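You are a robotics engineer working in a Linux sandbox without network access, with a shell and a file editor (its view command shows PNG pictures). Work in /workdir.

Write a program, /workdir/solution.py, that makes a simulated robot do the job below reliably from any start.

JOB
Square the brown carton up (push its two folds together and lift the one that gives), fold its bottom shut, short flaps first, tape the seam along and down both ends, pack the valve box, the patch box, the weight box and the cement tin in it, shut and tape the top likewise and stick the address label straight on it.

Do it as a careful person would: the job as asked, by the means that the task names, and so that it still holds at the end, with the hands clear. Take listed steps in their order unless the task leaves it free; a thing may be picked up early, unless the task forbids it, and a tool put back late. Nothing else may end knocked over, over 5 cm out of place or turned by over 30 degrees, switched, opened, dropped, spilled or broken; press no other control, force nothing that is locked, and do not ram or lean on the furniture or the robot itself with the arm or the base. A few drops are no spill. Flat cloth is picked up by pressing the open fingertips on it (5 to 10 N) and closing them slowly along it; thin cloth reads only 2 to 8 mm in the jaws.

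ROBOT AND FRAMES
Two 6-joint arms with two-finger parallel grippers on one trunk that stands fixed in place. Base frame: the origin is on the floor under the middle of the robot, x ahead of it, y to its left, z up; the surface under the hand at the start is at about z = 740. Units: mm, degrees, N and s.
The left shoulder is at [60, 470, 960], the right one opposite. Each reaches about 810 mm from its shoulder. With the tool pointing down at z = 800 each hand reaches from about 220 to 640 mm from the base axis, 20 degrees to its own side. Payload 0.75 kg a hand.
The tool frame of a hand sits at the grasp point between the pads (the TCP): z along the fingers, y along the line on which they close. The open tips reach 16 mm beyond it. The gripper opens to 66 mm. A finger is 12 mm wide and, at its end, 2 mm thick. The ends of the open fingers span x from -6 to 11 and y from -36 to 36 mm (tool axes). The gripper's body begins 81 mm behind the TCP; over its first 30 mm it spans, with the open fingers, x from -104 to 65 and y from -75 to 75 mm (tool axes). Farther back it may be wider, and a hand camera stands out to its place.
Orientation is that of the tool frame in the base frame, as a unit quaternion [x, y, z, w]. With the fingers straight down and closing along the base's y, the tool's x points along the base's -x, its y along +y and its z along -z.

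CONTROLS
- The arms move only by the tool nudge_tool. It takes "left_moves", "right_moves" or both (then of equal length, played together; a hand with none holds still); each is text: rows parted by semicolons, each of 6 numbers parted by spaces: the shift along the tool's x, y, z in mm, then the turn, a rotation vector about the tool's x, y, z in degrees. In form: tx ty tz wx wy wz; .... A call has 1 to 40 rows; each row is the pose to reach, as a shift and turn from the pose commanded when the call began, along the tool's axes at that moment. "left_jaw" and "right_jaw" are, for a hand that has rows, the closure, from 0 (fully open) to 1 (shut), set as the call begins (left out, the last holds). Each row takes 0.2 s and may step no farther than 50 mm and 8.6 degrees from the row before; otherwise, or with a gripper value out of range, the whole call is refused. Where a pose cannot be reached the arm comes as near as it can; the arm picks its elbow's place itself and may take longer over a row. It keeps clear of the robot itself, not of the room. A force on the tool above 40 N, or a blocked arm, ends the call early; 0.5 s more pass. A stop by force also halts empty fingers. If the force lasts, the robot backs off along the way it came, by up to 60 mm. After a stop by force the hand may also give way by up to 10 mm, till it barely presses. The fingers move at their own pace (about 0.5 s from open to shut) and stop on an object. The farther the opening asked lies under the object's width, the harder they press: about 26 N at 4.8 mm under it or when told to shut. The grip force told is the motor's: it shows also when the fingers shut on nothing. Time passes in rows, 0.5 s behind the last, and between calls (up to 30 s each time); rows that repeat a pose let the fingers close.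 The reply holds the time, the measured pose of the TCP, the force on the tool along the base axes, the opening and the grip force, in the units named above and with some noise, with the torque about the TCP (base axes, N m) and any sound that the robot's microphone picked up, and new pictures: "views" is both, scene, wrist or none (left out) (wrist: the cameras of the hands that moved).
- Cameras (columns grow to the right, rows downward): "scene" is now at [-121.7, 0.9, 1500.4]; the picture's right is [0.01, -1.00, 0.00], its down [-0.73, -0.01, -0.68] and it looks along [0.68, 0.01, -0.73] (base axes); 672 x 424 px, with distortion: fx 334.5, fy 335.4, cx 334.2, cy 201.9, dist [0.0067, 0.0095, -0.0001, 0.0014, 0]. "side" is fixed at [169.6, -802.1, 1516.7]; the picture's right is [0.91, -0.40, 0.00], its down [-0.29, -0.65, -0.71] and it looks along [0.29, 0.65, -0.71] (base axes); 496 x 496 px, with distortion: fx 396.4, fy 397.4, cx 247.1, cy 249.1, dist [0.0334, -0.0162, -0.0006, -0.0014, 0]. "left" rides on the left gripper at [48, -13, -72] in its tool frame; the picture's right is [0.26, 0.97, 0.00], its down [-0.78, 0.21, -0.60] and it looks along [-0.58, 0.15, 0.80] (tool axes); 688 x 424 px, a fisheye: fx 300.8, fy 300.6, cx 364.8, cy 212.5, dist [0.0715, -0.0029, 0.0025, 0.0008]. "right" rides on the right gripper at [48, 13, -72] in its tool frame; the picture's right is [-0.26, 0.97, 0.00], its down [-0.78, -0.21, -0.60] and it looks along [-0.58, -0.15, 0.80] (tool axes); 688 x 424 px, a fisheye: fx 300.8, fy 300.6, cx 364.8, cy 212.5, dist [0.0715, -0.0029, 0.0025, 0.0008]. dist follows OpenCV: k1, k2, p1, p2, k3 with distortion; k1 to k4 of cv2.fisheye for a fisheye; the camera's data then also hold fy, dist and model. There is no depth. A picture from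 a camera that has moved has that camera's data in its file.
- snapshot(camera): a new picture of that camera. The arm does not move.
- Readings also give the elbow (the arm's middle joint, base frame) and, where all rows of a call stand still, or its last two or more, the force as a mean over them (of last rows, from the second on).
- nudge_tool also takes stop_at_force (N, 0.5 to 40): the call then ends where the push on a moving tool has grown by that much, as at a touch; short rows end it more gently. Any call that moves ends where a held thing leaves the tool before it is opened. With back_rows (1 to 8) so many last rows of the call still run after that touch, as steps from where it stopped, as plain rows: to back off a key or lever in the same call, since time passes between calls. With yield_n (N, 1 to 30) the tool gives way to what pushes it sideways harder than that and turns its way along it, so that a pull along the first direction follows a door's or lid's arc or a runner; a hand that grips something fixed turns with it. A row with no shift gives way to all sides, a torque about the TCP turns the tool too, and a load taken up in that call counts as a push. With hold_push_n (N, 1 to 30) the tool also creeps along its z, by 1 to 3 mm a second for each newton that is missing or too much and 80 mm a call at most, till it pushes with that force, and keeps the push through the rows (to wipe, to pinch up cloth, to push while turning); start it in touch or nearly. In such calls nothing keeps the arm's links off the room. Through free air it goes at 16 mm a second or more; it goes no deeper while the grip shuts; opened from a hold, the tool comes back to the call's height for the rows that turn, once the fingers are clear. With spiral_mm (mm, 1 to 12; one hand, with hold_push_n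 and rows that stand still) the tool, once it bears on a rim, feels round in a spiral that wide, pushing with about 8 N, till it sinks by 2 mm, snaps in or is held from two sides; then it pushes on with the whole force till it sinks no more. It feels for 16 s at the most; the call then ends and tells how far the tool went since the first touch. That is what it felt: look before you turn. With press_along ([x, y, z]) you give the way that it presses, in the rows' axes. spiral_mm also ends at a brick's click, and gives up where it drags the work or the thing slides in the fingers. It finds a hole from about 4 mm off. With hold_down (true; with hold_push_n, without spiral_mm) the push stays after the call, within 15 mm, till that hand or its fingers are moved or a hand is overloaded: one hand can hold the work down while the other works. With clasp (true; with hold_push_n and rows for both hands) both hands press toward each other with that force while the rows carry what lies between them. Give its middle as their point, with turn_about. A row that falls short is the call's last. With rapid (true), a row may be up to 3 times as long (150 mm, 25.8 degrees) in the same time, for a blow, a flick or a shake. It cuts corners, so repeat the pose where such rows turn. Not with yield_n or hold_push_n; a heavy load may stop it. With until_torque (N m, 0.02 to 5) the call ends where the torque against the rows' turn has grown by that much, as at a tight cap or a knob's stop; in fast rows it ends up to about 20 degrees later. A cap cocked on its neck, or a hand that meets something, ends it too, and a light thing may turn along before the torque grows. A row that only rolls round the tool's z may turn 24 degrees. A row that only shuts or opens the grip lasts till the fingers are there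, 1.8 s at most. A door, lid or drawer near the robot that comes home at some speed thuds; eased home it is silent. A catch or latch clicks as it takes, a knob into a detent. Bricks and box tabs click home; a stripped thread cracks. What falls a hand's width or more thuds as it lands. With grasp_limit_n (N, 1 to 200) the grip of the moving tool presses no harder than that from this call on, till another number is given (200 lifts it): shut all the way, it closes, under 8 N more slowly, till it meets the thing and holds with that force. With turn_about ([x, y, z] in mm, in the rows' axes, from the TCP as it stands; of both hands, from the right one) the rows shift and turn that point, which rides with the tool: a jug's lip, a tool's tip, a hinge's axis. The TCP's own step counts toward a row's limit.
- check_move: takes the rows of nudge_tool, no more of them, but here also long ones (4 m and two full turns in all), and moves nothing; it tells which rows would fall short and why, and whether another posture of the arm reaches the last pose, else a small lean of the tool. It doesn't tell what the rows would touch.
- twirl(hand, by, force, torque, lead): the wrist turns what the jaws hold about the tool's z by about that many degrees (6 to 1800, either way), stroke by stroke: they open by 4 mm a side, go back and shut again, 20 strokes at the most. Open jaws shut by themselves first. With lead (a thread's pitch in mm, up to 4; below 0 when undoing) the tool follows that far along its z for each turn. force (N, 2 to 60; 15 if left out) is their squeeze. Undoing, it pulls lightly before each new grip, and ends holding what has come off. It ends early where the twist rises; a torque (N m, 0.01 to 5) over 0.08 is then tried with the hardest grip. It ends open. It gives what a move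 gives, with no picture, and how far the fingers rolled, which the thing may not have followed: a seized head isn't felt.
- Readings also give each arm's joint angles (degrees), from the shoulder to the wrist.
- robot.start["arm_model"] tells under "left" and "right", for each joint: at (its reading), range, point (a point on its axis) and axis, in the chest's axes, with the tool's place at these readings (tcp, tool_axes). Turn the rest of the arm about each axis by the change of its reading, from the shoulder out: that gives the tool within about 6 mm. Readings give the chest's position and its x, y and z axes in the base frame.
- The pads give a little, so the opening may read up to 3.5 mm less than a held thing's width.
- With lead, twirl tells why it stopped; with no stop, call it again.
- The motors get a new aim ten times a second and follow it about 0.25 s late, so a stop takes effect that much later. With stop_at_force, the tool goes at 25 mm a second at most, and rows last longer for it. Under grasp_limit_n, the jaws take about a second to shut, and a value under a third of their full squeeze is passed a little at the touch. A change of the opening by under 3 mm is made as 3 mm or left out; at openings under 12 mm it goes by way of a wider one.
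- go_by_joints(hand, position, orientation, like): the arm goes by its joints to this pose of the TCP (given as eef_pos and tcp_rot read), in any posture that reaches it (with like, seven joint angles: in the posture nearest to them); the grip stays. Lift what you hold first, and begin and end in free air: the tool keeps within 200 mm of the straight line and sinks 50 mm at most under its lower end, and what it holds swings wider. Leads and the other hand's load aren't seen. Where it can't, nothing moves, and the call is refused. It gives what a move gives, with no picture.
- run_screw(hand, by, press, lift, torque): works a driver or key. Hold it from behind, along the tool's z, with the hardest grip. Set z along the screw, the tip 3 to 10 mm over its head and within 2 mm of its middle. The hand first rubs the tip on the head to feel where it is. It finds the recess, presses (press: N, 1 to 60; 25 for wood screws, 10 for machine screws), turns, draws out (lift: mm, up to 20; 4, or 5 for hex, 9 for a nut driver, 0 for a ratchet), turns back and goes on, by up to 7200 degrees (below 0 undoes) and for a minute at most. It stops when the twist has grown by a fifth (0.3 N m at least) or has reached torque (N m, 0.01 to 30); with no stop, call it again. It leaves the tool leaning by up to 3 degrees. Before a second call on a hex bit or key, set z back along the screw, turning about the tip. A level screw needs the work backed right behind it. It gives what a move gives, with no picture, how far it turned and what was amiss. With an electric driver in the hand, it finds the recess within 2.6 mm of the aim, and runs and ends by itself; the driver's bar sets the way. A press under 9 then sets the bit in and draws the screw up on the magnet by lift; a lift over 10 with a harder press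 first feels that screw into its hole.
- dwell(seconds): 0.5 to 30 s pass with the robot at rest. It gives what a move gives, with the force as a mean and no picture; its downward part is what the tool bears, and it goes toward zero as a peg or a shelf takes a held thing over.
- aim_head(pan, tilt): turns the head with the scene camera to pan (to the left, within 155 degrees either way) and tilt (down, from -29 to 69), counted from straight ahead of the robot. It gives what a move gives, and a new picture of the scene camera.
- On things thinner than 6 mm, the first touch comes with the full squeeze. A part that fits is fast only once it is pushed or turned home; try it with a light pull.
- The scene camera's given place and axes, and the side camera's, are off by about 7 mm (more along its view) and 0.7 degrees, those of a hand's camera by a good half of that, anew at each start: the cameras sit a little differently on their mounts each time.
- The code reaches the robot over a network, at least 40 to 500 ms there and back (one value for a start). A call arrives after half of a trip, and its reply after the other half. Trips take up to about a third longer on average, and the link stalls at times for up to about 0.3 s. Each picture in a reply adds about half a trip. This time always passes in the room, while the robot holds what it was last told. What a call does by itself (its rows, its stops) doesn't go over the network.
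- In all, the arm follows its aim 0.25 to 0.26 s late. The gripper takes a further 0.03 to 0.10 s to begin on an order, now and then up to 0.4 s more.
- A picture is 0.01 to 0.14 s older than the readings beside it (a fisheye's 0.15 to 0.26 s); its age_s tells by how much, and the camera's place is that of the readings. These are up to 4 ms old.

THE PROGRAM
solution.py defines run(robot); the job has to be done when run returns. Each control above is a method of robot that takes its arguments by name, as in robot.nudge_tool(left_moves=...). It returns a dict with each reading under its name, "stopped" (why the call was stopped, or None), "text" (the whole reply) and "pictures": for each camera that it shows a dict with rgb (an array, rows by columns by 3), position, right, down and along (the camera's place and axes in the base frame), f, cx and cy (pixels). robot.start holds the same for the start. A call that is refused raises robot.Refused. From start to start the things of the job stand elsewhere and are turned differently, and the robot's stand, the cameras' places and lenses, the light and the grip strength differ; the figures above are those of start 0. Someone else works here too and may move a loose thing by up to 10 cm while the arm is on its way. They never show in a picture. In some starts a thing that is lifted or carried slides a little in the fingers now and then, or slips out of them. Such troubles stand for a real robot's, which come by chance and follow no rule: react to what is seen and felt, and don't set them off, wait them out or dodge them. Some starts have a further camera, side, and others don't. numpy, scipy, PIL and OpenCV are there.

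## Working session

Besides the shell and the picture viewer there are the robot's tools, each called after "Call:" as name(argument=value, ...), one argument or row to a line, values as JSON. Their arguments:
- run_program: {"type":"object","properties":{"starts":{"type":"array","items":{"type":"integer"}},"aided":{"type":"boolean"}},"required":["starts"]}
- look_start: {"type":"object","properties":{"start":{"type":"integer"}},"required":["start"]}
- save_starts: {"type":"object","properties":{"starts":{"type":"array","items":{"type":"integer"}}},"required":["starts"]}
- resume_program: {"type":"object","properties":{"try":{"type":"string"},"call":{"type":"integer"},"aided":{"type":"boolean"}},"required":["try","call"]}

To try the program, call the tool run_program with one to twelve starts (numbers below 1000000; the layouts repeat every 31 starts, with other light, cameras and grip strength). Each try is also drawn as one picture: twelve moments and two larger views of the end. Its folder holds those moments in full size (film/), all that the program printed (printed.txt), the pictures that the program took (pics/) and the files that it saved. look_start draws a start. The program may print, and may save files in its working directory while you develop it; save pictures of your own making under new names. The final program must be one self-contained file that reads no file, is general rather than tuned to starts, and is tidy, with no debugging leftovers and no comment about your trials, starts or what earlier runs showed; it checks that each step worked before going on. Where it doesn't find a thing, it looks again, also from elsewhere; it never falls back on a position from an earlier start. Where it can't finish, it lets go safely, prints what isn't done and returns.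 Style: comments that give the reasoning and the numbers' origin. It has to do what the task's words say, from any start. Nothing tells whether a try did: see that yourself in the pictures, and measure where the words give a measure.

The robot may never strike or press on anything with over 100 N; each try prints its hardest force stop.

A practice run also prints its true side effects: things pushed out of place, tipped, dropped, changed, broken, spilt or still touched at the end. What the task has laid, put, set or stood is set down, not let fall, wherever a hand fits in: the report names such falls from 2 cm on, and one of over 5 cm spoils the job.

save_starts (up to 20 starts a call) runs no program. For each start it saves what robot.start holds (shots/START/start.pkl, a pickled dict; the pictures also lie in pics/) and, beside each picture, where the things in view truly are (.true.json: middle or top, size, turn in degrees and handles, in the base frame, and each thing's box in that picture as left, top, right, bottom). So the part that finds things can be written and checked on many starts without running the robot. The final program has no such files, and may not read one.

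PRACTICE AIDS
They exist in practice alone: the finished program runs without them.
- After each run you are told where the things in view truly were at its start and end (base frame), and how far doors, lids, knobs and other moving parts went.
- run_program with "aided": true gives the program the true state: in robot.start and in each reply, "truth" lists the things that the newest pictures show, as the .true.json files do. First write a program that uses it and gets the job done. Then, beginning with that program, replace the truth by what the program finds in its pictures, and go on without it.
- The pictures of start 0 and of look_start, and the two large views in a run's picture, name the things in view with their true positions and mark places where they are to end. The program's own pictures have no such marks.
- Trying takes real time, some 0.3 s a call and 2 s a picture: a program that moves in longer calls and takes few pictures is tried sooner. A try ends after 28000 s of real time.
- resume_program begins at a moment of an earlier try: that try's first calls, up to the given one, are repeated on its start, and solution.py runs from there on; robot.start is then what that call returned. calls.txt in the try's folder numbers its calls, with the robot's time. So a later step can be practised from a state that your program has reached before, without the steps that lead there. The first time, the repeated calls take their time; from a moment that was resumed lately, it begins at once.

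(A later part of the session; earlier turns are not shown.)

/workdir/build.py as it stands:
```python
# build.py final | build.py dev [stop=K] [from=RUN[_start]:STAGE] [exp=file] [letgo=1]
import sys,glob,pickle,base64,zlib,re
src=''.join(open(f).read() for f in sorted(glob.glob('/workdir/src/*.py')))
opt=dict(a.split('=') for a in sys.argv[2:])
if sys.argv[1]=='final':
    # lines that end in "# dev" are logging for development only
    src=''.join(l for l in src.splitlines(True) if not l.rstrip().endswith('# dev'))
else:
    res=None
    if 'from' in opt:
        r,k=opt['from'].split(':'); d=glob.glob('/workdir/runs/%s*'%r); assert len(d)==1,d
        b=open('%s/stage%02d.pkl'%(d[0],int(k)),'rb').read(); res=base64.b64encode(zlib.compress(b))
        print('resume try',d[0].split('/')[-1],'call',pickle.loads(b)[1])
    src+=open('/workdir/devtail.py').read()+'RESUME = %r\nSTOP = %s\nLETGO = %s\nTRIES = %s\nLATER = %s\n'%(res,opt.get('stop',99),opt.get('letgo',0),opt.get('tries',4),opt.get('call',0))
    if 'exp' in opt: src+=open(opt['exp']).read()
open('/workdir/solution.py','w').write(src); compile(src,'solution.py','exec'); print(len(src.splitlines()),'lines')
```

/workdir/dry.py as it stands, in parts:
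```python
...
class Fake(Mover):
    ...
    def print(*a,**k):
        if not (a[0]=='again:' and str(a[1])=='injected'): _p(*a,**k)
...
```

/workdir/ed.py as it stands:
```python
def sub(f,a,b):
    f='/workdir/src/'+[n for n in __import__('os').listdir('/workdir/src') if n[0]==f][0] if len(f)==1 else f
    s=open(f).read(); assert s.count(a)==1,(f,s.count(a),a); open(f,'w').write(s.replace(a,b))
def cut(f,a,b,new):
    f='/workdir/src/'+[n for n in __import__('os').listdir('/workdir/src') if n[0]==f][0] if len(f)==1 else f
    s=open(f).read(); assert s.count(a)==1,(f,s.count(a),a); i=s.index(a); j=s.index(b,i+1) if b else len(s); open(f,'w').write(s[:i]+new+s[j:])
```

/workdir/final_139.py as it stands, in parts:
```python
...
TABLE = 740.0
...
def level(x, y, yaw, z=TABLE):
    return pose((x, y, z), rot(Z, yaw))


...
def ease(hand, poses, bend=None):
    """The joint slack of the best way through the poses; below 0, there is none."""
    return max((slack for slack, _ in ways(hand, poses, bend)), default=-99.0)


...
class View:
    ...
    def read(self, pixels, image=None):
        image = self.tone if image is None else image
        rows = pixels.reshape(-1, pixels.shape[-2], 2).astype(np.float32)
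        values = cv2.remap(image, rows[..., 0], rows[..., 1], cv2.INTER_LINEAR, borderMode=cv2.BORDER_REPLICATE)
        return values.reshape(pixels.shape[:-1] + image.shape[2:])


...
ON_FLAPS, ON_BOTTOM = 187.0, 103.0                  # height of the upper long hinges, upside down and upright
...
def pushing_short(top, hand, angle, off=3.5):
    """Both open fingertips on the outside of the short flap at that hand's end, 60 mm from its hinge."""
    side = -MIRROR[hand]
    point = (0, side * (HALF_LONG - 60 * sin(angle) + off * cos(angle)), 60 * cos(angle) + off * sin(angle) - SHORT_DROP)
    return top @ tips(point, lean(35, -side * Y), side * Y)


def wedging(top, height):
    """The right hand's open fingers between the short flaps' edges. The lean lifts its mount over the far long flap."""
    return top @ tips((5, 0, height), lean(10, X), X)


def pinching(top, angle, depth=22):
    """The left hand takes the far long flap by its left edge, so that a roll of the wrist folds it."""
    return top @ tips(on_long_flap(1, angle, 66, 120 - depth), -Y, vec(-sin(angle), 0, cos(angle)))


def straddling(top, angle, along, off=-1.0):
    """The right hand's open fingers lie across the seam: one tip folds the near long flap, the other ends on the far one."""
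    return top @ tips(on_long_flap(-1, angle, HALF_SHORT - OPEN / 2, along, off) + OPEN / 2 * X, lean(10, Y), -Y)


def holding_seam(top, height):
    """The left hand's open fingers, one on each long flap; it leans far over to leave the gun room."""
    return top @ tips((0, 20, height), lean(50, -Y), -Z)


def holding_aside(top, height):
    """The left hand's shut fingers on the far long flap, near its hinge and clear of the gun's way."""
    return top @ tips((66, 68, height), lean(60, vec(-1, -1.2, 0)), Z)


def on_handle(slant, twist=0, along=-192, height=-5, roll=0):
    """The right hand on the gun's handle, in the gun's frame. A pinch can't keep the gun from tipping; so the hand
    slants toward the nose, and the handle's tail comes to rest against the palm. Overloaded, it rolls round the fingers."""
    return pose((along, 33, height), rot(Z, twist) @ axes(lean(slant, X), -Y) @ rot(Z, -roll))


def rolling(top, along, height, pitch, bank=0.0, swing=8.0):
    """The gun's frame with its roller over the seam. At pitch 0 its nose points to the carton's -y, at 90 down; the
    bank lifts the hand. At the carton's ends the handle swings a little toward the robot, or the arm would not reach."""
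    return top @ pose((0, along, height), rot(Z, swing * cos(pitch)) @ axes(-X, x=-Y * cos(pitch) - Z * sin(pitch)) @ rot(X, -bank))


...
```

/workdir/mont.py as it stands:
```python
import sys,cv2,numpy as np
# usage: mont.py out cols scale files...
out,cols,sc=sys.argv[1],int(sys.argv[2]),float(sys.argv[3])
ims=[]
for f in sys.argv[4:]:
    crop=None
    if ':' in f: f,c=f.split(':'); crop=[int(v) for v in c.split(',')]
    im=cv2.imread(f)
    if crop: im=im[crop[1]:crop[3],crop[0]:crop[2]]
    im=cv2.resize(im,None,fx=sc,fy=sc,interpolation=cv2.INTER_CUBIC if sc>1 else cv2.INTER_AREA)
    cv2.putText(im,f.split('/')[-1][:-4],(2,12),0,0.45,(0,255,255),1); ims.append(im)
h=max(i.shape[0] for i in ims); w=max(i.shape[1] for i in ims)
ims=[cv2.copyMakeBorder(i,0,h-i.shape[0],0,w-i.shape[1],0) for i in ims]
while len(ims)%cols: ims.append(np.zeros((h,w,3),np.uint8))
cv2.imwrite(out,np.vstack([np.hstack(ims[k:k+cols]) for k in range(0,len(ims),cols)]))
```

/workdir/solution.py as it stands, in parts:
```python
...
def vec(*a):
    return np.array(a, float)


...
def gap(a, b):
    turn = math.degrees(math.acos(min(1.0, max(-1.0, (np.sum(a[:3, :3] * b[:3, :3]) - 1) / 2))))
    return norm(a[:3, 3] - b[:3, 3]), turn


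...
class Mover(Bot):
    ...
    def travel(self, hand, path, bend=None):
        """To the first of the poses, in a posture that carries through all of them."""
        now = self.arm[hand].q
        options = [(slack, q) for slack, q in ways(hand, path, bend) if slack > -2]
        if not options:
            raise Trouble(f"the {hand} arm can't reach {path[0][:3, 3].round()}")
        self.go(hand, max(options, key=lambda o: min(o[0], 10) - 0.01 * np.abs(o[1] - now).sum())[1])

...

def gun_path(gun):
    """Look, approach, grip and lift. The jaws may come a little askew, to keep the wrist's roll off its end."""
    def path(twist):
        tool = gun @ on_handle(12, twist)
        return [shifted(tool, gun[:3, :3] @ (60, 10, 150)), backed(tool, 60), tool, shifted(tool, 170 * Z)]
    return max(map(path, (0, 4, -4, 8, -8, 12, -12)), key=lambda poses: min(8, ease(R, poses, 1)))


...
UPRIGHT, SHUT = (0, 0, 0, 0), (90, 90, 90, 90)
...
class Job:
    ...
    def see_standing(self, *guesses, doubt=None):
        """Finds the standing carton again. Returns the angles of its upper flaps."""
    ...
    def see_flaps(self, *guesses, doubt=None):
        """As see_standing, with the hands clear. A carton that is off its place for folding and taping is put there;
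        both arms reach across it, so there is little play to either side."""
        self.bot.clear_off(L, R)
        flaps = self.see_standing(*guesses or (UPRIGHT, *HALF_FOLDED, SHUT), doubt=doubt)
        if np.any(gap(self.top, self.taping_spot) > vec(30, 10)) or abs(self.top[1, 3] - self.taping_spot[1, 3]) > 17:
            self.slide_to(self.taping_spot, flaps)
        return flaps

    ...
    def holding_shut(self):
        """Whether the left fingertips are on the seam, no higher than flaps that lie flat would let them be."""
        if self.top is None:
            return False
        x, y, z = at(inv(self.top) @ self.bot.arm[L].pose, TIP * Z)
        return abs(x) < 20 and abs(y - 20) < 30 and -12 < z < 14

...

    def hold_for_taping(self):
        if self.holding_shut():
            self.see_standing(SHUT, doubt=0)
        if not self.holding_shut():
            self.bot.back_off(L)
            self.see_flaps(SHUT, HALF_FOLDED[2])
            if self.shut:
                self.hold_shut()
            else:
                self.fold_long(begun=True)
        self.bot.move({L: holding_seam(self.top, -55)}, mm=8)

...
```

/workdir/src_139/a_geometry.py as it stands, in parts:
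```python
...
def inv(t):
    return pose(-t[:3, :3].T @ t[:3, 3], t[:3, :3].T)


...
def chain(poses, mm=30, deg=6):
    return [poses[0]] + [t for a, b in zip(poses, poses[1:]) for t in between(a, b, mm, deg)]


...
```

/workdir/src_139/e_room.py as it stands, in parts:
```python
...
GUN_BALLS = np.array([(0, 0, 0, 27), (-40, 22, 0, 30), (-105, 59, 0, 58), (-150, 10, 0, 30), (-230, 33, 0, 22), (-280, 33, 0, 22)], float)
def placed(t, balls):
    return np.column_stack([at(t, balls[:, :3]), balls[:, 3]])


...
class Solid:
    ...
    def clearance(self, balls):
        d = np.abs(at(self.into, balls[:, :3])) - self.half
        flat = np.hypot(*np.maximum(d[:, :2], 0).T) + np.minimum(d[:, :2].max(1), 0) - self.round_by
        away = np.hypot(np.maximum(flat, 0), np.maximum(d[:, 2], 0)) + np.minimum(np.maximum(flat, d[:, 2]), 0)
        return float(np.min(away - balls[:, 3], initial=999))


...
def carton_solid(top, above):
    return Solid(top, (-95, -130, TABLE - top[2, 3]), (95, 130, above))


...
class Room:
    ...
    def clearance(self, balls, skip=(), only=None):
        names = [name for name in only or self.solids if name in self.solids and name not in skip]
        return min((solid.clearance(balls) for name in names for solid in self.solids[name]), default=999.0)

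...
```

```bash
cd /workdir && cat > t60.py <<'EOF'
exec(open('final_139.py').read())
import sys,random
np.set_printoptions(precision=1,suppress=True,linewidth=200)
H0=(49,0,-194,-10,0)
def tp(top,route,hold=H0): return [rolling(top,*s)@on_handle(*hold) for s in route]
old = [(-200, 20, 135), (-150, -38, 153), (-113, 35, 90), (110, 0, 90), (148, -6, 19, 7, 12), (160, 110, 70)]
def paths(top):
    arcs = {hand: [pushing_short(top, hand, 0, 40)]+[pushing_short(top, hand, angle) for angle in range(0, 121, 30)] for hand in (L, R)}
    return dict(
     shortL=ease(L,arcs[L]), shortR=ease(R,arcs[R]),
     longR=ease(R,[wedging(top, 120), wedging(top, -33), straddling(top, 0, 60), straddling(top, 90, 60), straddling(top, 90, -45)]),
     longL=ease(L,[pinching(top, 0, -45)] + [pinching(top, angle) for angle in (0, 55, 80)]),
     seam=ease(L,[holding_seam(top, 50), holding_seam(top, -55)]),
     aside=ease(L,[holding_aside(top, 50), holding_aside(top, -40)]),
     t0=ease(R,tp(top,old[:1]),1), far=ease(R,tp(top,[(-148,-38,153),(-148,-3,153),(-150,5,150),(-140,38,115),(-113,35,90)]),1),
     near=ease(R,tp(top,old[3:5]),1), off=ease(R,tp(top,old[4:]),1))
if __name__=='__main__':
  random.seed(1)
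  for H,X0 in ((ON_FLAPS,378),(ON_FLAPS,397),(ON_BOTTOM,400)):
    print(H,X0,{k:round(v) for k,v in paths(level(X0,-182,40,TABLE+H)).items()})
    bad={}; n=0
    while n<150:
        dx,dy,dp=random.uniform(-30,30),random.uniform(-17,17),random.uniform(-10,10)
        if math.hypot(dx,dy)>30: continue
        n+=1
        for k,v in paths(level(X0+dx,-182+dy,40+dp,TABLE+H)).items():
            if v<0: bad.setdefault(k,[]).append((round(dx),round(dy),round(dp)))
    for k,v in bad.items(): print('  ',k,len(v),sorted(v,key=lambda d:math.hypot(d[0],d[1])+3*abs(d[2]))[:5])
EOF
python3 t60.py; grep -h "=== done [456] \|=== done 1[456] \|^#[0-9]* standing\|^#[0-9]* held K" runs/130_start93/log.txt | cut -c1-130 | head -30
```

```text
187.0 378 {'shortL': 15, 'shortR': 20, 'longR': 29, 'longL': 34, 'seam': 14, 'aside': 27, 't0': 16, 'far': 24, 'near': 23, 'off': 13}
   off 12 [(0, 3, -9), (-5, 2, -9), (-6, 0, -9), (0, 12, -7), (0, 10, -8)]
   t0 21 [(3, 1, 7), (8, -7, 6), (8, 4, 7), (11, 10, 6), (5, 13, 7)]
   shortL 2 [(17, 11, -10), (22, 14, -10)]
   shortR 1 [(25, 16, 9)]
187.0 397 {'shortL': 13, 'shortR': 16, 'longR': 27, 'longL': 33, 'seam': 12, 'aside': 24, 't0': 11, 'far': 21, 'near': 24, 'off': 12}
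   t0 49 [(5, -10, 4), (8, 8, 4), (-7, -1, 6), (14, -11, 3), (-1, -3, 8)]
   off 17 [(-1, -1, -9), (4, 1, -9), (8, 1, -8), (-9, 3, -9), (3, 16, -7)]
   shortR 11 [(11, 2, 8), (12, 1, 8), (8, 5, 9), (18, 8, 6), (11, 2, 9)]
   shortL 5 [(12, 12, -9), (18, 3, -9), (12, 13, -10), (28, 7, -8), (24, -16, -9)]
   seam 4 [(12, 12, -9), (18, 3, -9), (12, 13, -10), (28, 7, -8)]
   far 6 [(1, 3, 10), (11, 2, 9), (5, -7, 10), (15, -8, 10), (24, 14, 7)]
103.0 400 {'shortL': 16, 'shortR': 20, 'longR': 33, 'longL': 20, 'seam': 11, 'aside': 18, 't0': 17, 'far': 16, 'near': 26, 'off': 25}
   t0 21 [(1, -3, 8), (9, -4, 8), (8, 6, 8), (8, 8, 8), (8, -13, 7)]
   shortL 3 [(16, 6, -9), (18, 4, -10), (25, 14, -8)]
   far 10 [(9, -4, 8), (8, 6, 8), (18, 5, 7), (11, -12, 8), (24, -1, 7)]
   seam 1 [(18, 4, -10)]
#178 standing [ 374.  -180.8   41.2    1.9    3.5   -3.7   -0.1    3.2] 0.55 K [ 370.8 -178.   876.1] yaw 40.9 l_z -0.00 h_z -1.00
#178 === done 4 stand it up cpu 3 t None
#189 standing [ 375.5 -180.    40.5   -1.8   59.5   74.8   -1.5   -0.3] 0.58 K [ 370.8 -175.5  876.1] yaw 40.5 l_z -0.00 h_z -1.00
#189 === done 5 fold the bottom's short flaps cpu 1 t None
#228 held K [ 372.2 -172.8  876.2] yaw 41.4 l_z -0.00 h_z -1.00 th 90 lb=90 rb=90 fb=90 kb=90 rt=0 ft=0
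#229 === done 6 fold the bottom's long flaps cpu 1 t 444.4
#231 standing [ 376.1 -178.4   41.9   -2.2   86.4   84.7   93.6   87.2] 0.51 K [ 370.5 -174.3  876.2] yaw 41.4 l_z 0.00 h_z -1.00 
#313 standing [ 376.2 -177.6   41.5   -1.8   80.2   81.8   30.4   56.8] 0.45 K [ 370.6 -173.8  876.1] yaw 41.5 l_z -0.00 h_z -1.00
#320 standing [ 376.6 -177.8   41.8   -1.7   79.5   82.1   88.1   76. ] 0.45 K [ 370.6 -173.8  876. ] yaw 41.5 l_z -0.00 h_z -1.00
#337 standing [346.  -55.1  17.4  -0.6  90.4  84.1  74.   85.3] 0.52 K [340.  -53.7 875.9] yaw 17.5 l_z -0.00 h_z -1.00 th 90 rb=9
#355 standing [345.5 -56.7  18.8   0.9   1.6  -3.2  -2.1  -0.5] 0.50 no carton in truth
#379 standing [345.4 -55.7  18.4   0.6   2.2  -3.6  -2.    3.9] 0.52 no carton in truth
#404 standing [345.8 -56.1  18.5   0.7   2.   -3.3  -1.8   3.6] 0.51 no carton in truth
#426 standing [345.3 -57.1  18.4   0.3   1.7   1.1  -2.2   4.4] 0.53 no carton in truth
#451 standing [344.7 -57.6  18.4  -0.    1.7   1.1  -2.8   3.8] 0.51 no carton in truth
#467 standing [ 399.1 -188.3   37.3    0.2    0.8   -1.1   -1.    -3. ] 0.51 K [ 391.5 -183.8  792. ] yaw 38.0 l_z 0.00 h_z 1.00 t
#467 === done 14 slide the carton back cpu 1 t None
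#478 standing [ 397.  -188.4   37.6   -1.    62.8   73.4   -2.    -1.8] 0.56 K [ 391.6 -183.9  792. ] yaw 37.8 l_z 0.00 h_z 1.00 t
#478 === done 15 fold the top's short flaps cpu 1 t None
#515 held K [ 391.2 -184.   792.2] yaw 38.1 l_z -0.00 h_z 1.00 th 90 lb=89 rb=89 lt=90 rt=90 ft=90 kt=90
#516 === done 16 fold the top's long flaps cpu 1 t 1021.0
#518 standing [ 395.9 -187.5   38.6    0.8   92.3   92.9   87.5   89.4] 0.57 K [ 391.1 -184.   792.3] yaw 38.0 l_z 0.00 h_z 1.00 t
#607 standing [ 398.9 -190.    39.    -0.6   82.    82.7   88.6   80.2] 0.46 K [ 393.7 -186.   792. ] yaw 38.7 l_z -0.00 h_z 1.00 
#614 standing [ 398.9 -189.8   38.8   -0.8   82.1   82.7   89.4   81. ] 0.45 K [ 393.7 -186.   792. ] yaw 38.7 l_z -0.00 h_z 1.00 
#645 standing [ 398.9 -188.3   39.4   -0.6   87.8   87.1   86.6   74.3] 0.55 K [ 394.1 -184.5  792. ] yaw 39.1 l_z -0.00 h_z 1.00 
```

```bash
cd /workdir && cat > t61.py <<'EOF'
exec(open('t60.py').read().split("if __name__")[0])
import glob,re
rows=[]
for f in sorted(glob.glob('runs/1[1-3]*_start*/log.txt')):
    t=open(f).read()
    m=re.search(r'front ([\d.]+)',t)
    if not m: continue
    front=float(m.group(1))
    for m in re.finditer(r'=== done (\d+) fold the (\w+).s long.*\n(?:.*\n){0,2}?#\d+ standing \[\s*([-\d.]+)\s+([-\d.]+)\s+([-\d.]+)',t):
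        x,y,p=map(float,m.groups()[2:]); H=ON_FLAPS if m.group(2)=='bottom' else ON_BOTTOM
        X0=max(378,front+95); X0=X0 if H==ON_FLAPS else max(400,X0)
        rows.append((f.split('/')[1],H,X0,x-X0,y+182,p-40))
for H in (ON_FLAPS,ON_BOTTOM):
    a=np.array([r[3:] for r in rows if r[1]==H]); print(H,len(a),'mean',a.mean(0),'sd',a.std(0),'min',a.min(0),'max',a.max(0))
res=[]
for r in rows:
    p=paths(level(r[2]+r[3],-182+r[4],40+r[5],TABLE+r[1])); k=min(p,key=p.get); res.append((round(p[k],1),k,r[0],r[1],r[2],np.array(r[3:])))
for x in sorted(res,key=lambda x:x[0])[:12]: print(x)
# candidates for the first station
for top in (level(413,-168,45,TABLE+ON_FLAPS),level(413,-175,46,TABLE+ON_BOTTOM)):
  print('far',ease(R,tp(top,[(-148,-38,153)]),1))
  for s in [(a,h,p) for a in (-200,-185,-170) for h in (20,45) for p in (135,125,115)]:
    t=tp(top,[s,(-148,-38,153)]); sol=carton_solid(top,2)
    cl=[sol.clearance(placed(x@inv(on_handle(*H0)),GUN_BALLS)) for x in chain(t,10,3)]
    print(s,'ease %.1f'%ease(R,t,1),'start %.1f'%ease(R,t[:1],1),'clear',round(cl[0]),round(min(cl)))
EOF
python3 t61.py
```

```text
187.0 60 mean [0.5 5.4 2.2] sd [5.6 6.6 1.8] min [-18.8 -10.   -2.2] max [ 9.9 19.7  6.4]
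103.0 55 mean [ 6.   0.2 -2. ] sd [8.  7.4 1.1] min [-10.3 -17.8  -4.7] max [27.7 24.4  1.5]
(np.float64(-2.0), 't0', '126_start71', 187.0, 378, array([8. , 6.6, 6.4]))
(np.float64(1.0), 't0', '129_start91', 187.0, 405.0, array([4.7, 5.2, 2.2]))
(np.float64(3.3), 't0', '127_start75', 187.0, 395.0, array([ 1. , 11.8,  3.9]))
(np.float64(5.3), 'off', '112_start10', 187.0, 400.0, array([-18.8,  19.7,  -1.9]))
(np.float64(5.6), 't0', '118_start58', 187.0, 378, array([  2.1, -10. ,   4.7]))
(np.float64(6.8), 't0', '114_start47', 187.0, 400.0, array([-6.8,  9.2,  3. ]))
(np.float64(7.0), 't0', '113_start3', 187.0, 378, array([1.4, 5.7, 4.9]))
(np.float64(7.2), 't0', '119_start58', 187.0, 378, array([5.2, 2.2, 4.1]))
(np.float64(7.5), 't0', '114_start51', 187.0, 378, array([ 4.2, -2.9,  3.9]))
(np.float64(7.8), 'seam', '113_start14', 103.0, 400, array([27.7, 24.4, -1.4]))
(np.float64(7.9), 't0', '119_start51', 187.0, 378, array([ 2.9, -1.7,  4. ]))
(np.float64(8.2), 't0', '124_start67', 187.0, 378, array([-0.8, 15.6,  5.1]))
far 11.12508477753158
(-200, 20, 135) ease -99.0 start -99.0 clear 45 -9
(-200, 20, 125) ease -99.0 start -99.0 clear 45 -9
(-200, 20, 115) ease 4.0 start 4.0 clear 45 -9
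(-200, 45, 135) ease -99.0 start -99.0 clear 55 -9
(-200, 45, 125) ease -99.0 start -99.0 clear 55 -9
(-200, 45, 115) ease -99.0 start -99.0 clear 55 -9
(-185, 20, 135) ease -99.0 start -99.0 clear 31 -9
(-185, 20, 125) ease 2.8 start 2.8 clear 31 -9
(-185, 20, 115) ease 8.4 start 8.4 clear 31 -9
(-185, 45, 135) ease -99.0 start -99.0 clear 43 -9
(-185, 45, 125) ease -99.0 start -99.0 clear 43 -9
(-185, 45, 115) ease 2.6 start 2.6 clear 43 -9
(-170, 20, 135) ease 4.2 start 4.2 clear 17 -9
(-170, 20, 125) ease 7.9 start 7.9 clear 17 -9
(-170, 20, 115) ease 11.1 start 11.7 clear 17 -10
(-170, 45, 135) ease -2.8 start -2.8 clear 32 -9
(-170, 45, 125) ease 2.7 start 2.7 clear 32 -9
(-170, 45, 115) ease 7.3 start 7.3 clear 32 -10
far 3.838586619989769
(-200, 20, 135) ease -1.7 start -1.7 clear 45 -9
(-200, 20, 125) ease 3.8 start 8.1 clear 45 -9
(-200, 20, 115) ease 3.8 start 14.3 clear 45 -9
(-200, 45, 135) ease -99.0 start -99.0 clear 55 -9
(-200, 45, 125) ease 3.8 start 4.9 clear 55 -9
(-200, 45, 115) ease 3.8 start 11.7 clear 55 -9
(-185, 20, 135) ease 3.8 start 6.2 clear 31 -9
(-185, 20, 125) ease 3.8 start 12.0 clear 31 -9
(-185, 20, 115) ease 3.8 start 17.1 clear 31 -9
(-185, 45, 135) ease 3.4 start 3.4 clear 43 -9
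(-185, 45, 125) ease 3.8 start 9.6 clear 43 -9
(-185, 45, 115) ease 3.8 start 14.7 clear 43 -9
(-170, 20, 135) ease 3.8 start 10.7 clear 17 -9
(-170, 20, 125) ease 3.8 start 15.3 clear 17 -9
(-170, 20, 115) ease 3.8 start 19.5 clear 17 -10
(-170, 45, 135) ease 3.8 start 8.7 clear 32 -9
(-170, 45, 125) ease 3.8 start 13.1 clear 32 -9
(-170, 45, 115) ease 3.8 start 17.3 clear 32 -10
```

```bash
cd /workdir && cat > t62.py <<'EOF'
exec(open('t60.py').read().split("if __name__")[0])
for top in (level(413,-168,45,TABLE+ON_FLAPS),level(413,-175,46,TABLE+ON_BOTTOM),level(378,-182,36,TABLE+ON_BOTTOM)):
  print('far',ease(R,tp(top,[(-148,-38,153)]),1))
  for s in [(a,h,p) for a in (-185,) for h in (10,0,-15) for p in (130,120,110)]:
    t=tp(top,[s,(-148,-38,153)]); sol=carton_solid(top,2)
    b=placed(t[0]@inv(on_handle(*H0)),GUN_BALLS)
    print(s,'ease %.1f'%ease(R,t,1),'start %.1f'%ease(R,t[:1],1),'clear',round(sol.clearance(b)),'low',round((b[:,2]-b[:,3]).min()-TABLE),'maxx',round((b[:,0]+b[:,3]).max()))
EOF
python3 t62.py; grep -n "48, 0, -194\|route = \[(-200" src/*.py; sed -n 1,60p dry.py
```

```text
far 11.12508477753158
(-185, 10, 130) ease 2.1 start 2.1 clear 29 low 170 maxx 697
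(-185, 10, 120) ease 7.6 start 7.6 clear 29 low 170 maxx 676
(-185, 10, 110) ease 11.1 start 12.5 clear 29 low 170 maxx 663
(-185, 0, 130) ease 4.2 start 4.2 clear 28 low 160 maxx 697
(-185, 0, 120) ease 9.2 start 9.2 clear 28 low 160 maxx 676
(-185, 0, 110) ease 11.1 start 13.9 clear 28 low 160 maxx 663
(-185, -15, 130) ease 6.5 start 6.5 clear 28 low 145 maxx 697
(-185, -15, 120) ease 11.1 start 11.3 clear 28 low 145 maxx 676
(-185, -15, 110) ease 11.1 start 15.8 clear 28 low 145 maxx 663
far 3.838586619989769
(-185, 10, 130) ease 3.8 start 10.1 clear 29 low 86 maxx 702
(-185, 10, 120) ease 3.8 start 15.5 clear 29 low 86 maxx 681
(-185, 10, 110) ease 3.8 start 20.3 clear 29 low 86 maxx 667
(-185, 0, 130) ease 3.8 start 10.8 clear 28 low 76 maxx 702
(-185, 0, 120) ease 3.8 start 16.2 clear 28 low 76 maxx 681
(-185, 0, 110) ease 3.8 start 21.1 clear 28 low 76 maxx 667
(-185, -15, 130) ease 3.8 start 11.8 clear 28 low 61 maxx 702
(-185, -15, 120) ease 3.8 start 17.2 clear 28 low 61 maxx 681
(-185, -15, 110) ease 3.8 start 22.2 clear 28 low 61 maxx 667
far 24.05245115106704
(-185, 10, 130) ease 24.1 start 29.8 clear 29 low 86 maxx 614
(-185, 10, 120) ease 24.1 start 32.0 clear 29 low 86 maxx 600
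(-185, 10, 110) ease 24.1 start 34.3 clear 29 low 86 maxx 595
(-185, 0, 130) ease 24.1 start 30.3 clear 28 low 76 maxx 614
(-185, 0, 120) ease 24.1 start 32.6 clear 28 low 76 maxx 600
(-185, 0, 110) ease 24.1 start 35.0 clear 28 low 76 maxx 595
(-185, -15, 130) ease 24.1 start 30.8 clear 28 low 61 maxx 614
(-185, -15, 120) ease 24.1 start 33.3 clear 28 low 61 maxx 600
(-185, -15, 110) ease 24.1 start 35.8 clear 28 low 61 maxx 595
src/h_job.py:95:        self.hold = vec(48, 0, -194, -9)
src/h_job.py:226:        route = [(-200, 20, 135), (-150, -38, 153), (-113, 35, 90), (110, 0, 90), (148, -6, 19, 7, 12), (160, 110, 70)]
# whole job, kinematics only, with stubbed eyes: python3 dry.py [faults=N] layouts...
exec(open('t0.py').read())
import traceback,random
class Spy: T={}; n=0
def log(*a):
    if str(a[0])=="tight route": print(*a[:2],[f.name for f in traceback.extract_stack() if f.filename=="src"][1:3])
def carton_words(): return ''
def rep(*a): pass
def kt(*a): pass
real=dict(locate=locate,fit_edges=fit_edges,find_good=find_good,find_gun=find_gun,find_label=find_label,find_fallen_gun=find_fallen_gun,tape_marks=tape_marks)
def caller(*names): return next((f.name for f in traceback.extract_stack()[::-1] if f.name in names),None)
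class Fake(Mover):
    def __init__(s,v,faults):
        s.arm={h:Arm(h) for h in(L,R)}; s.room=Room(); s.v=v; s.heard=[]; s.errors=0; s.n=0; s.faults=faults; s.reply={}; s.worst=(99,)
        for h,a in s.arm.items(): a.q=vec(10,-15,95,0,45,0); a.pose=a.aim=a.told=a.read=fk(h,a.q); a.force=np.zeros(3); a.width=66
    def survey(s): pass
    def see(s,camera='scene'): return s.v
    def jump(s,h,q): a=s.arm[h]; a.q=q; a.pose=a.aim=a.told=fk(h,q)
    def send(s,paths,*x,**k):
        for h,p in paths.items():
            a=s.arm[h]; qs=follow(h,p,a.q)
            if qs:
                m=min(min(slack_of_posture(h,q) for q in qs),s.room.clearance(hand_balls(h,p,a.jaw),only=('stand',))+3)
                s.worst=min(s.worst,(round(m),h,[f.name for f in traceback.extract_stack() if f.filename=='src'][1:3])); a.next=qs[-1]
        Mover.send(s,paths,*x,**k)
    def call(s,control,**k):
        s.n+=1
        for h,a in s.arm.items():
            a.q=getattr(a,'next',a.q) if h+'_moves' in k else a.q; a.pose=a.aim
            if caller('hold_shut','lay_tape','fold_long') and h==L and J.top is not None and -60<at(inv(J.top)@a.aim,TIP*Z)[2]<0 and a.aim[2,2]<-.4:
                a.pose=shifted(a.aim,-at(inv(J.top)@a.aim,TIP*Z)[2]*Z)
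            if h+'_jaw' in k: a.width=a.jaw or {'take':45,'take_gun':22,'fetch_gun':22,'see_held_gun':22}.get(caller('take','take_gun','fetch_gun','see_held_gun'),3)
        if s.n in s.faults:
            for a in s.arm.values():
                if random.random()<.6 and a.load is not None and a.load_width>5: a.load=None; W['fallen']=a.hand==R
            raise Trouble('injected')
Arm.lag=lambda s,way: 0 if caller('tape_along') or (caller('take') or caller('pack','clasp')=='pack') and random.random()<.9 else random.uniform(0,30)
def looks_shut(v,t): return bool(caller('tape_is_whole','stick_label','check_label') or caller('see_roll','turn_over') and not W.get('up') or caller('hold_for_taping') and not caller('fold_long') and random.random()<.5)
def dry(n,nf):
    global J,W
    globals().update(real); W={}
    v=load(f'shots/{n}/pics/000_scene'); J=Job.__new__(Job); M=Mover; globals()['Mover']=lambda r:Fake(v,set(random.sample(range(5,520),nf))); J.__init__(None); globals()['Mover']=M
    old=pickle.load(open(f'/tmp/job{n}.pkl','rb'))
    def look():
        J.flat,J.label,J.gun,J.room.solids,J.room.front,J.room.left=old.flat,old.label,old.gun,old.room.solids,old.room.front,old.room.left
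        J.room.solids.update(feeder_solids(old.label))
        for k,f in old.goods.items(): J.note_good(Good(k,SIZES[k],f))
        def loc(view,model,guesses,*a):
            g=np.array(guesses[-2 if len(guesses)==4 and len(guesses[0])==4 else 0],float); sup=.6
            if caller('see_roll') and len(g)==8 and g[4]==0 and W.get('up'): sup=.8
            return g,sup+(.1 if caller('fit_standing') and caller('stands') and W.get('stood') else 0)
        def good(view,name,*a):
            g=J.goods[name]; return [(1,g.moved(at_level(J.top,0)) if W.get(name) else g)]
        def gun(view): return None if W.get('fallen') else J.gun_home if J.gun_home is not None else J.gun
        def fallen(view): W['fallen']=False; return level(400,-650,30,769)@pose(r=rot(X,180))@pose((141.5,-50.5,0))
        globals().update(locate=loc,fit_edges=lambda v,m,x,*a:(np.array((49,-1,-195,-10) if caller('see_held_gun') else (0,0,0,12) if caller('see_held_label') else x,float),.8),find_good=good,find_gun=gun,find_fallen_gun=fallen,
            find_label=lambda v,h,*a:old.label if h==FEEDER_TOP else label_place(J.top),tape_marks=lambda v,t,s:np.ones(len(s)))
    def after(name,f):
        m=getattr(J,name); setattr(J,name,lambda *a,**k:(f(*a,**k) if name=='release' else None,m(*a,**k),f(*a,**k) if name!='release' else None)[1])
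    after('tip_up',lambda:W.update(stood=1)); after('clasp',lambda h,*a:W.update(up=W.get('up') or h is turning)); after('release',lambda:W.update({J.carried[0].name:caller('set_down') is None}))
```

```bash
cd /workdir && cat > /tmp/e.py <<'EOF'
from ed import *
sub('f','''def gun_path(gun):''','''# How the gun comes to hang in the jaws (as for on_handle), till the hand's camera has told it more exactly.
USUAL_HOLD = (48, 0, -194, -9)


def taping_path(top, hold=USUAL_HOLD):
    """The right hand's way with the gun: to the far end and up it, along the seam, down the near end and off."""
    stations = ((-185, 0, 118), (-150, -38, 153), (-113, 35, 90), (110, 0, 90), (148, -6, 19, 7, 12), (160, 110, 70))
    return [rolling(top, *s) @ on_handle(*hold) for s in stations]


def shutting_ease(top):
    """The joint slack where folding and taping stretch the arms the most."""
    folding = [ease(hand, [pushing_short(top, hand, 0, 40), pushing_short(top, hand, 120)]) for hand in (L, R)]
    return min(*folding, ease(L, [holding_seam(top, 50), holding_seam(top, -55)]), ease(R, taping_path(top), 1))


def gun_path(gun):''')
sub('h','self.hold = vec(48, 0, -194, -9)','self.hold = USUAL_HOLD')
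sub('h','''        route = [(-200, 20, 135), (-150, -38, 153), (-113, 35, 90), (110, 0, 90), (148, -6, 19, 7, 12), (160, 110, 70)]
        bot.travel(R, [rolling(top, *s) @ on_handle(*self.hold) for s in route], 1)
''','''        bot.travel(R, taping_path(top, self.hold), 1)
''')
sub('h','''    def hold_for_taping(self):
        if self.holding_shut():
            self.see_standing(SHUT, doubt=0)
        if not self.holding_shut():
''','''    def hold_for_taping(self):
        """If the folding has pushed the carton out of the gun's reach, it is let go, slid back and shut again."""
        if self.holding_shut():
            self.see_standing(SHUT, doubt=0)
        if not self.holding_shut() or ease(R, taping_path(self.top), 1) < 2 * self.again:
''')
sub('g','''        both arms reach across it, so there is little play to either side."""''','''        both arms reach across it, so there is little play to either side. After trouble, more reach is asked for."""''')
sub('g','''        if np.any(gap(self.top, self.taping_spot) > vec(30, 10)) or abs(self.top[1, 3] - self.taping_spot[1, 3]) > 17:
''','''        if (np.any(gap(self.top, self.taping_spot) > vec(30, 10)) or abs(self.top[1, 3] - self.taping_spot[1, 3]) > 17
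                or shutting_ease(self.top) < 4 + 2 * self.again):
''')
EOF
python3 /tmp/e.py && python3 build.py dev tries=6 letgo=1 stop=9 && python3 - <<'EOF'
exec(open('solution.py').read())
for H,X in ((ON_FLAPS,378),(ON_FLAPS,405),(ON_BOTTOM,400),(ON_BOTTOM,405)):
    print(H,X,[round(shutting_ease(level(X+dx,-182+dy,40+dp,TABLE+H))) for dx,dy,dp in ((0,0,0),(14,0,4),(-14,0,-4),(0,14,-4),(0,-14,4),(10,10,4),(10,10,-4),(18,14,5))])
EOF
cat devtail.py | head -70
```

```text
2849 lines


# ======== development harness (not part of the final program)
import base64, pickle, time, traceback, zlib
np.set_printoptions(precision=1, suppress=True, linewidth=220)
LOG = open("log.txt", "w")
def log(*a):
    print("#%d" % Spy.n, *a, file=LOG); LOG.flush()
class Spy:
    n = 0; T = {}
    def __init__(s, robot):
        s.r = robot; s.start = robot.start; s.Refused = robot.Refused; s.note(robot.start)
    def note(s, o):
        if o.get("pictures") and "truth" in o:
            Spy.T = {t["name"] + ("2" if t["name"] == "spare tape roll" and t["centre"][1] < -100 else ""): t for t in o["truth"]}
            pickle.dump(Spy.T, open("truth%03d.pkl" % Spy.n, "wb"))
    def __getattr__(s, name):
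        def f(**k):
            try: o = getattr(s.r, name)(**k)
            except s.r.Refused as e:
                log("REFUSED", name, str(e)[:200]); raise
            Spy.n += 1; s.note(o)
            extra = [l for l in o["text"].split("\n") if not l.startswith(("t:", "left_", "right_", "chest", "head", "left joints", "right joints", "taken", "stop", "picture", "scene", "left:", "right:"))]
            if extra or o.get("stopped"): log(name, str(o.get("stopped") or "")[:90], " | ".join(extra)[:200], *([o[h + "_ft_force"] for h in (L, R)] if o.get("stopped") else []))
            return o
        return f
def freeze(o):
    if isinstance(o, (Spy, View)): return None
    if isinstance(o, dict): return {k: freeze(v) for k, v in o.items() if k != "reply"}
    if type(o) in (list, tuple): return type(o)(freeze(v) for v in o)
    if type(o).__name__ in globals() and hasattr(o, "__dict__"): return {"__class__": type(o).__name__, **freeze(vars(o))}
    return o
def thaw(o):
    if isinstance(o, dict):
        d = {k: thaw(v) for k, v in o.items() if k != "__class__"}
        if "__class__" not in o: return d
        c = globals()[o["__class__"]]; x = c.__new__(c); vars(x).update(d); return x
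    if type(o) in (list, tuple): return type(o)(thaw(v) for v in o)
    return o
def truth_carton(T):
    th = None
    for n, s in (("left", 1), ("right", 1), ("back", -1)):
        t = T.get("brown carton %s wall" % n)
        if t: th = t["now"] if s > 0 else 180 - t["now"]
    if th is None: th = 90
    c, s = cos(th), sin(th)
    v = vec(-c, s, 0); n = vec(s, c, 0)
    mid = {"front": -85 * v - 1.75 * Y, "back": 85 * v + 1.75 * Y, "left": 120 * X + 1.75 * n, "right": -120 * X - 1.75 * n}
    a, b = [], []
    for k, m in mid.items():
        t = T.get("brown carton" if k == "front" else "brown carton %s wall" % k)
        if t: a.append(m); b.append(t["centre"])
        for e, sg in (("top", 1), ("bottom", -1)):
            t = T.get("brown carton %s %s flap" % (k, e))
            if t: a.append(m + sg * Z * (51 if k in ("front", "back") else 47)); b.append(t["pivot"])
    if len(a) < 3: return None, th
    a, b = np.array(a), np.array(b, float)
    r = Rotation.align_vectors(b - b.mean(0), a - a.mean(0))[0].as_matrix()
    return pose(b.mean(0) - r @ a.mean(0), r), th
def carton_words():
    T = Spy.T; K, th = truth_carton(T)
    if K is None: return "no carton in truth"
    fl = " ".join("%s%s=%d" % (k[0] if k != "back" else "k", e[0], T["brown carton %s %s flap" % (k, e)]["now"]) for e in ("bottom", "top") for k in ("left", "right", "front", "back") if "brown carton %s %s flap" % (k, e) in T)
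    return "K %s yaw %.1f l_z %.2f h_z %.2f th %.0f %s" % (K[:3, 3], wrap(yaw_of(K) - 90, 180), K[2, 0], K[2, 2], th, fl)
def rep(tag="", hands=(L, R)):
    for h in hands:
        a = JOB.bot.arm[h]
        log(tag, h[0], "at", a.pose[:3, 3], "err", a.pose[:3, 3] - a.aim[:3, 3], logr(a.pose[:3, :3] @ a.aim[:3, :3].T), "F", a.force, "w", a.width)
def kt(tag=""):
    JOB.bot.see(); log(tag, carton_words())Traceback (most recent call last):
  File "<stdin>", line 3, in <module>
  File "<string>", line 1431, in shutting_ease
  File "<string>", line 1425, in taping_path
  File "<string>", line 1415, in rolling
  File "<string>", line 108, in axes
    raise ValueError("At least one array has zero dimension")
ValueError: At least one array has zero dimension
```

```bash
cd /workdir && python3 sheet.py 139 104 105 107 108 109
```

```text
(no output)
```

View /workdir/v/a.png

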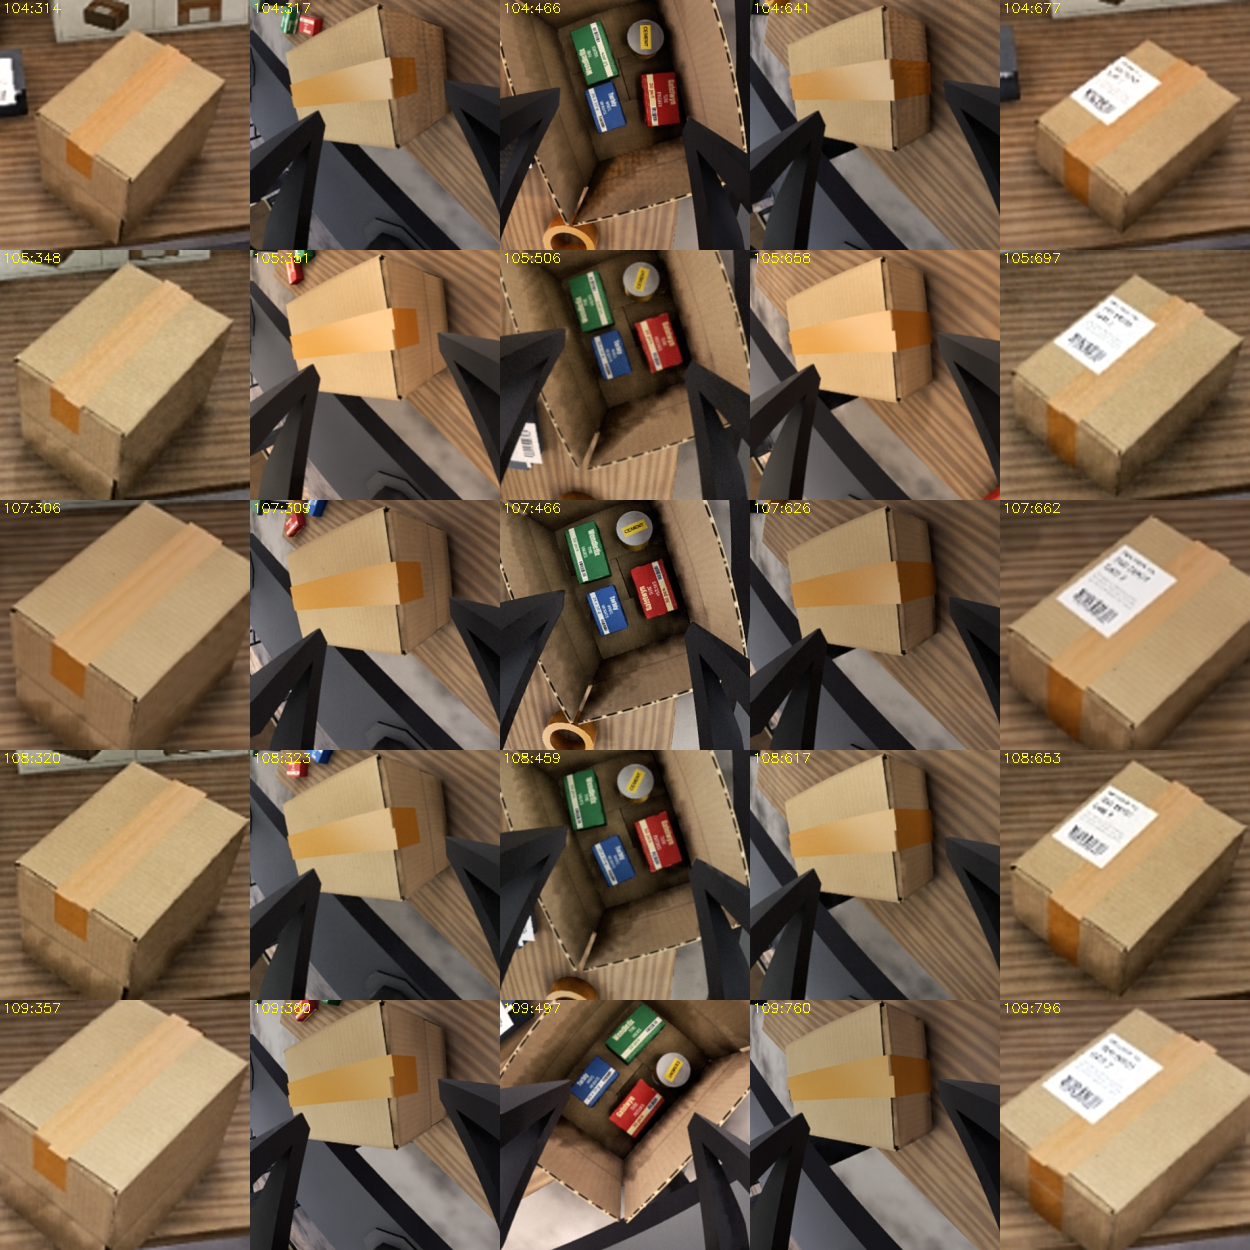

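```bash
cd /workdir && python3 - <<'EOF'
exec(open('solution.py').read())
for H,X0 in ((ON_FLAPS,378),(ON_FLAPS,405),(ON_BOTTOM,400),(ON_BOTTOM,405)):
    print(H,X0,[round(shutting_ease(level(X0+dx,-182+dy,40+dp,TABLE+H))) for dx,dy,dp in ((0,0,0),(14,0,4),(-14,0,-4),(0,14,-4),(0,-14,4),(10,10,4),(10,10,-4),(18,14,5))])
EOF
for s in 105 107 109; do echo $s; ls runs/139_start$s/pics/*.png | sed 's/.*\///; s/.png//; s/_scene/s/; s/_left/l/; s/_right/r/' | tail -n +26 | tr '\n' ' '; echo; done
```

```text
187.0 378 [14, 11, 10, 6, 8, 13, 7, 10]
187.0 405 [11, 3, 9, 4, 4, 4, 5, -99]
103.0 400 [11, 8, 9, 7, 6, 9, 8, 5]
103.0 405 [10, 6, 9, 7, 6, 8, 8, 4]
105
035r 037l 038r 042s 043s 045s 047s 049s 051s 053s 057l 078l 099l 119l 140s 149s 184s 196s 199s 217s 229s 264s 268r 271r 281r 284r 288r 300r 317r 330r 344s 347s 348s 351r 354s 370s 385s 388s 393l 411s 414s 417l 430s 433s 436l 453s 456l 459s 463l 480s 483s 486l 503s 506l 509s 524s 534s 567s 571r 574r 583r 586r 590r 602r 622r 637r 651s 654s 655s 658r 661s 663s 668l 682r 696s 697s 
107
034r 037l 038r 042s 043s 045s 047s 049s 051s 053s 056l 078l 098s 107s 117s 152s 165s 168s 180s 218s 222r 225r 235r 238r 242r 254r 273r 288r 302s 305s 306s 309r 312s 328s 343s 346s 351l 360s 363l 366l 384s 387s 390l 407s 410l 413s 416l 433s 436s 439l 442l 445l 463s 466l 469s 484s 498s 533s 537r 540r 549r 552r 556r 569r 586r 606r 619s 622s 623s 626r 629s 631s 634l 647r 661s 662s 
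109
035r 037l 038r 042s 043s 045s 047s 049s 051s 053s 057l 078l 098l 118s 128s 138s 176s 186s 198s 201s 219s 230s 265s 269r 272r 281r 285r 289r 300r 323r 339r 353s 356s 357s 360r 363s 380s 396s 399s 404l 422s 425s 428l 445s 448l 451s 454l 471s 474s 477l 494s 497l 500s 516s 529s 564s 568r 571r 580r 583r 587r 598r 618r 633r 647s 650s 651s 654r 661s 669r 672r 681r 684r 688r 701r 720r 739r 753s 756s 757s 760r 763s 765s 768l 781r 795s 796s 
```

```bash
cd /workdir && P=runs/139_start; python3 mont.py v/a.png 3 0.62 ${P}107/pics/351_left.png ${P}107/pics/360_scene.png ${P}107/pics/366_left.png ${P}105/pics/417_left.png ${P}105/pics/430_scene.png ${P}105/pics/436_left.png ${P}109/pics/650_scene.png ${P}109/pics/651_scene.png ${P}109/pics/654_right.png; sed -n '322,345p' runs/139_start107/calls.txt | tr '\n' ';'
```

```text
322 643.4 s nudge_tool;323 647.8 s nudge_tool;324 650.2 s nudge_tool;325 651.0 s nudge_tool;326 651.1 s snapshot;327 654.1 s nudge_tool;328 655.1 s nudge_tool;329 655.1 s snapshot;330 656.4 s nudge_tool;331 657.4 s nudge_tool;332 657.5 s snapshot;333 658.9 s nudge_tool;334 659.9 s nudge_tool;335 661.1 s nudge_tool;336 661.9 s nudge_tool;337 662.6 s nudge_tool;338 663.6 s nudge_tool;339 666.3 s nudge_tool;340 667.9 s nudge_tool;341 670.8 s nudge_tool;342 671.8 s nudge_tool;343 675.7 s nudge_tool;344 676.7 s nudge_tool;345 678.5 s nudge_tool;
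```

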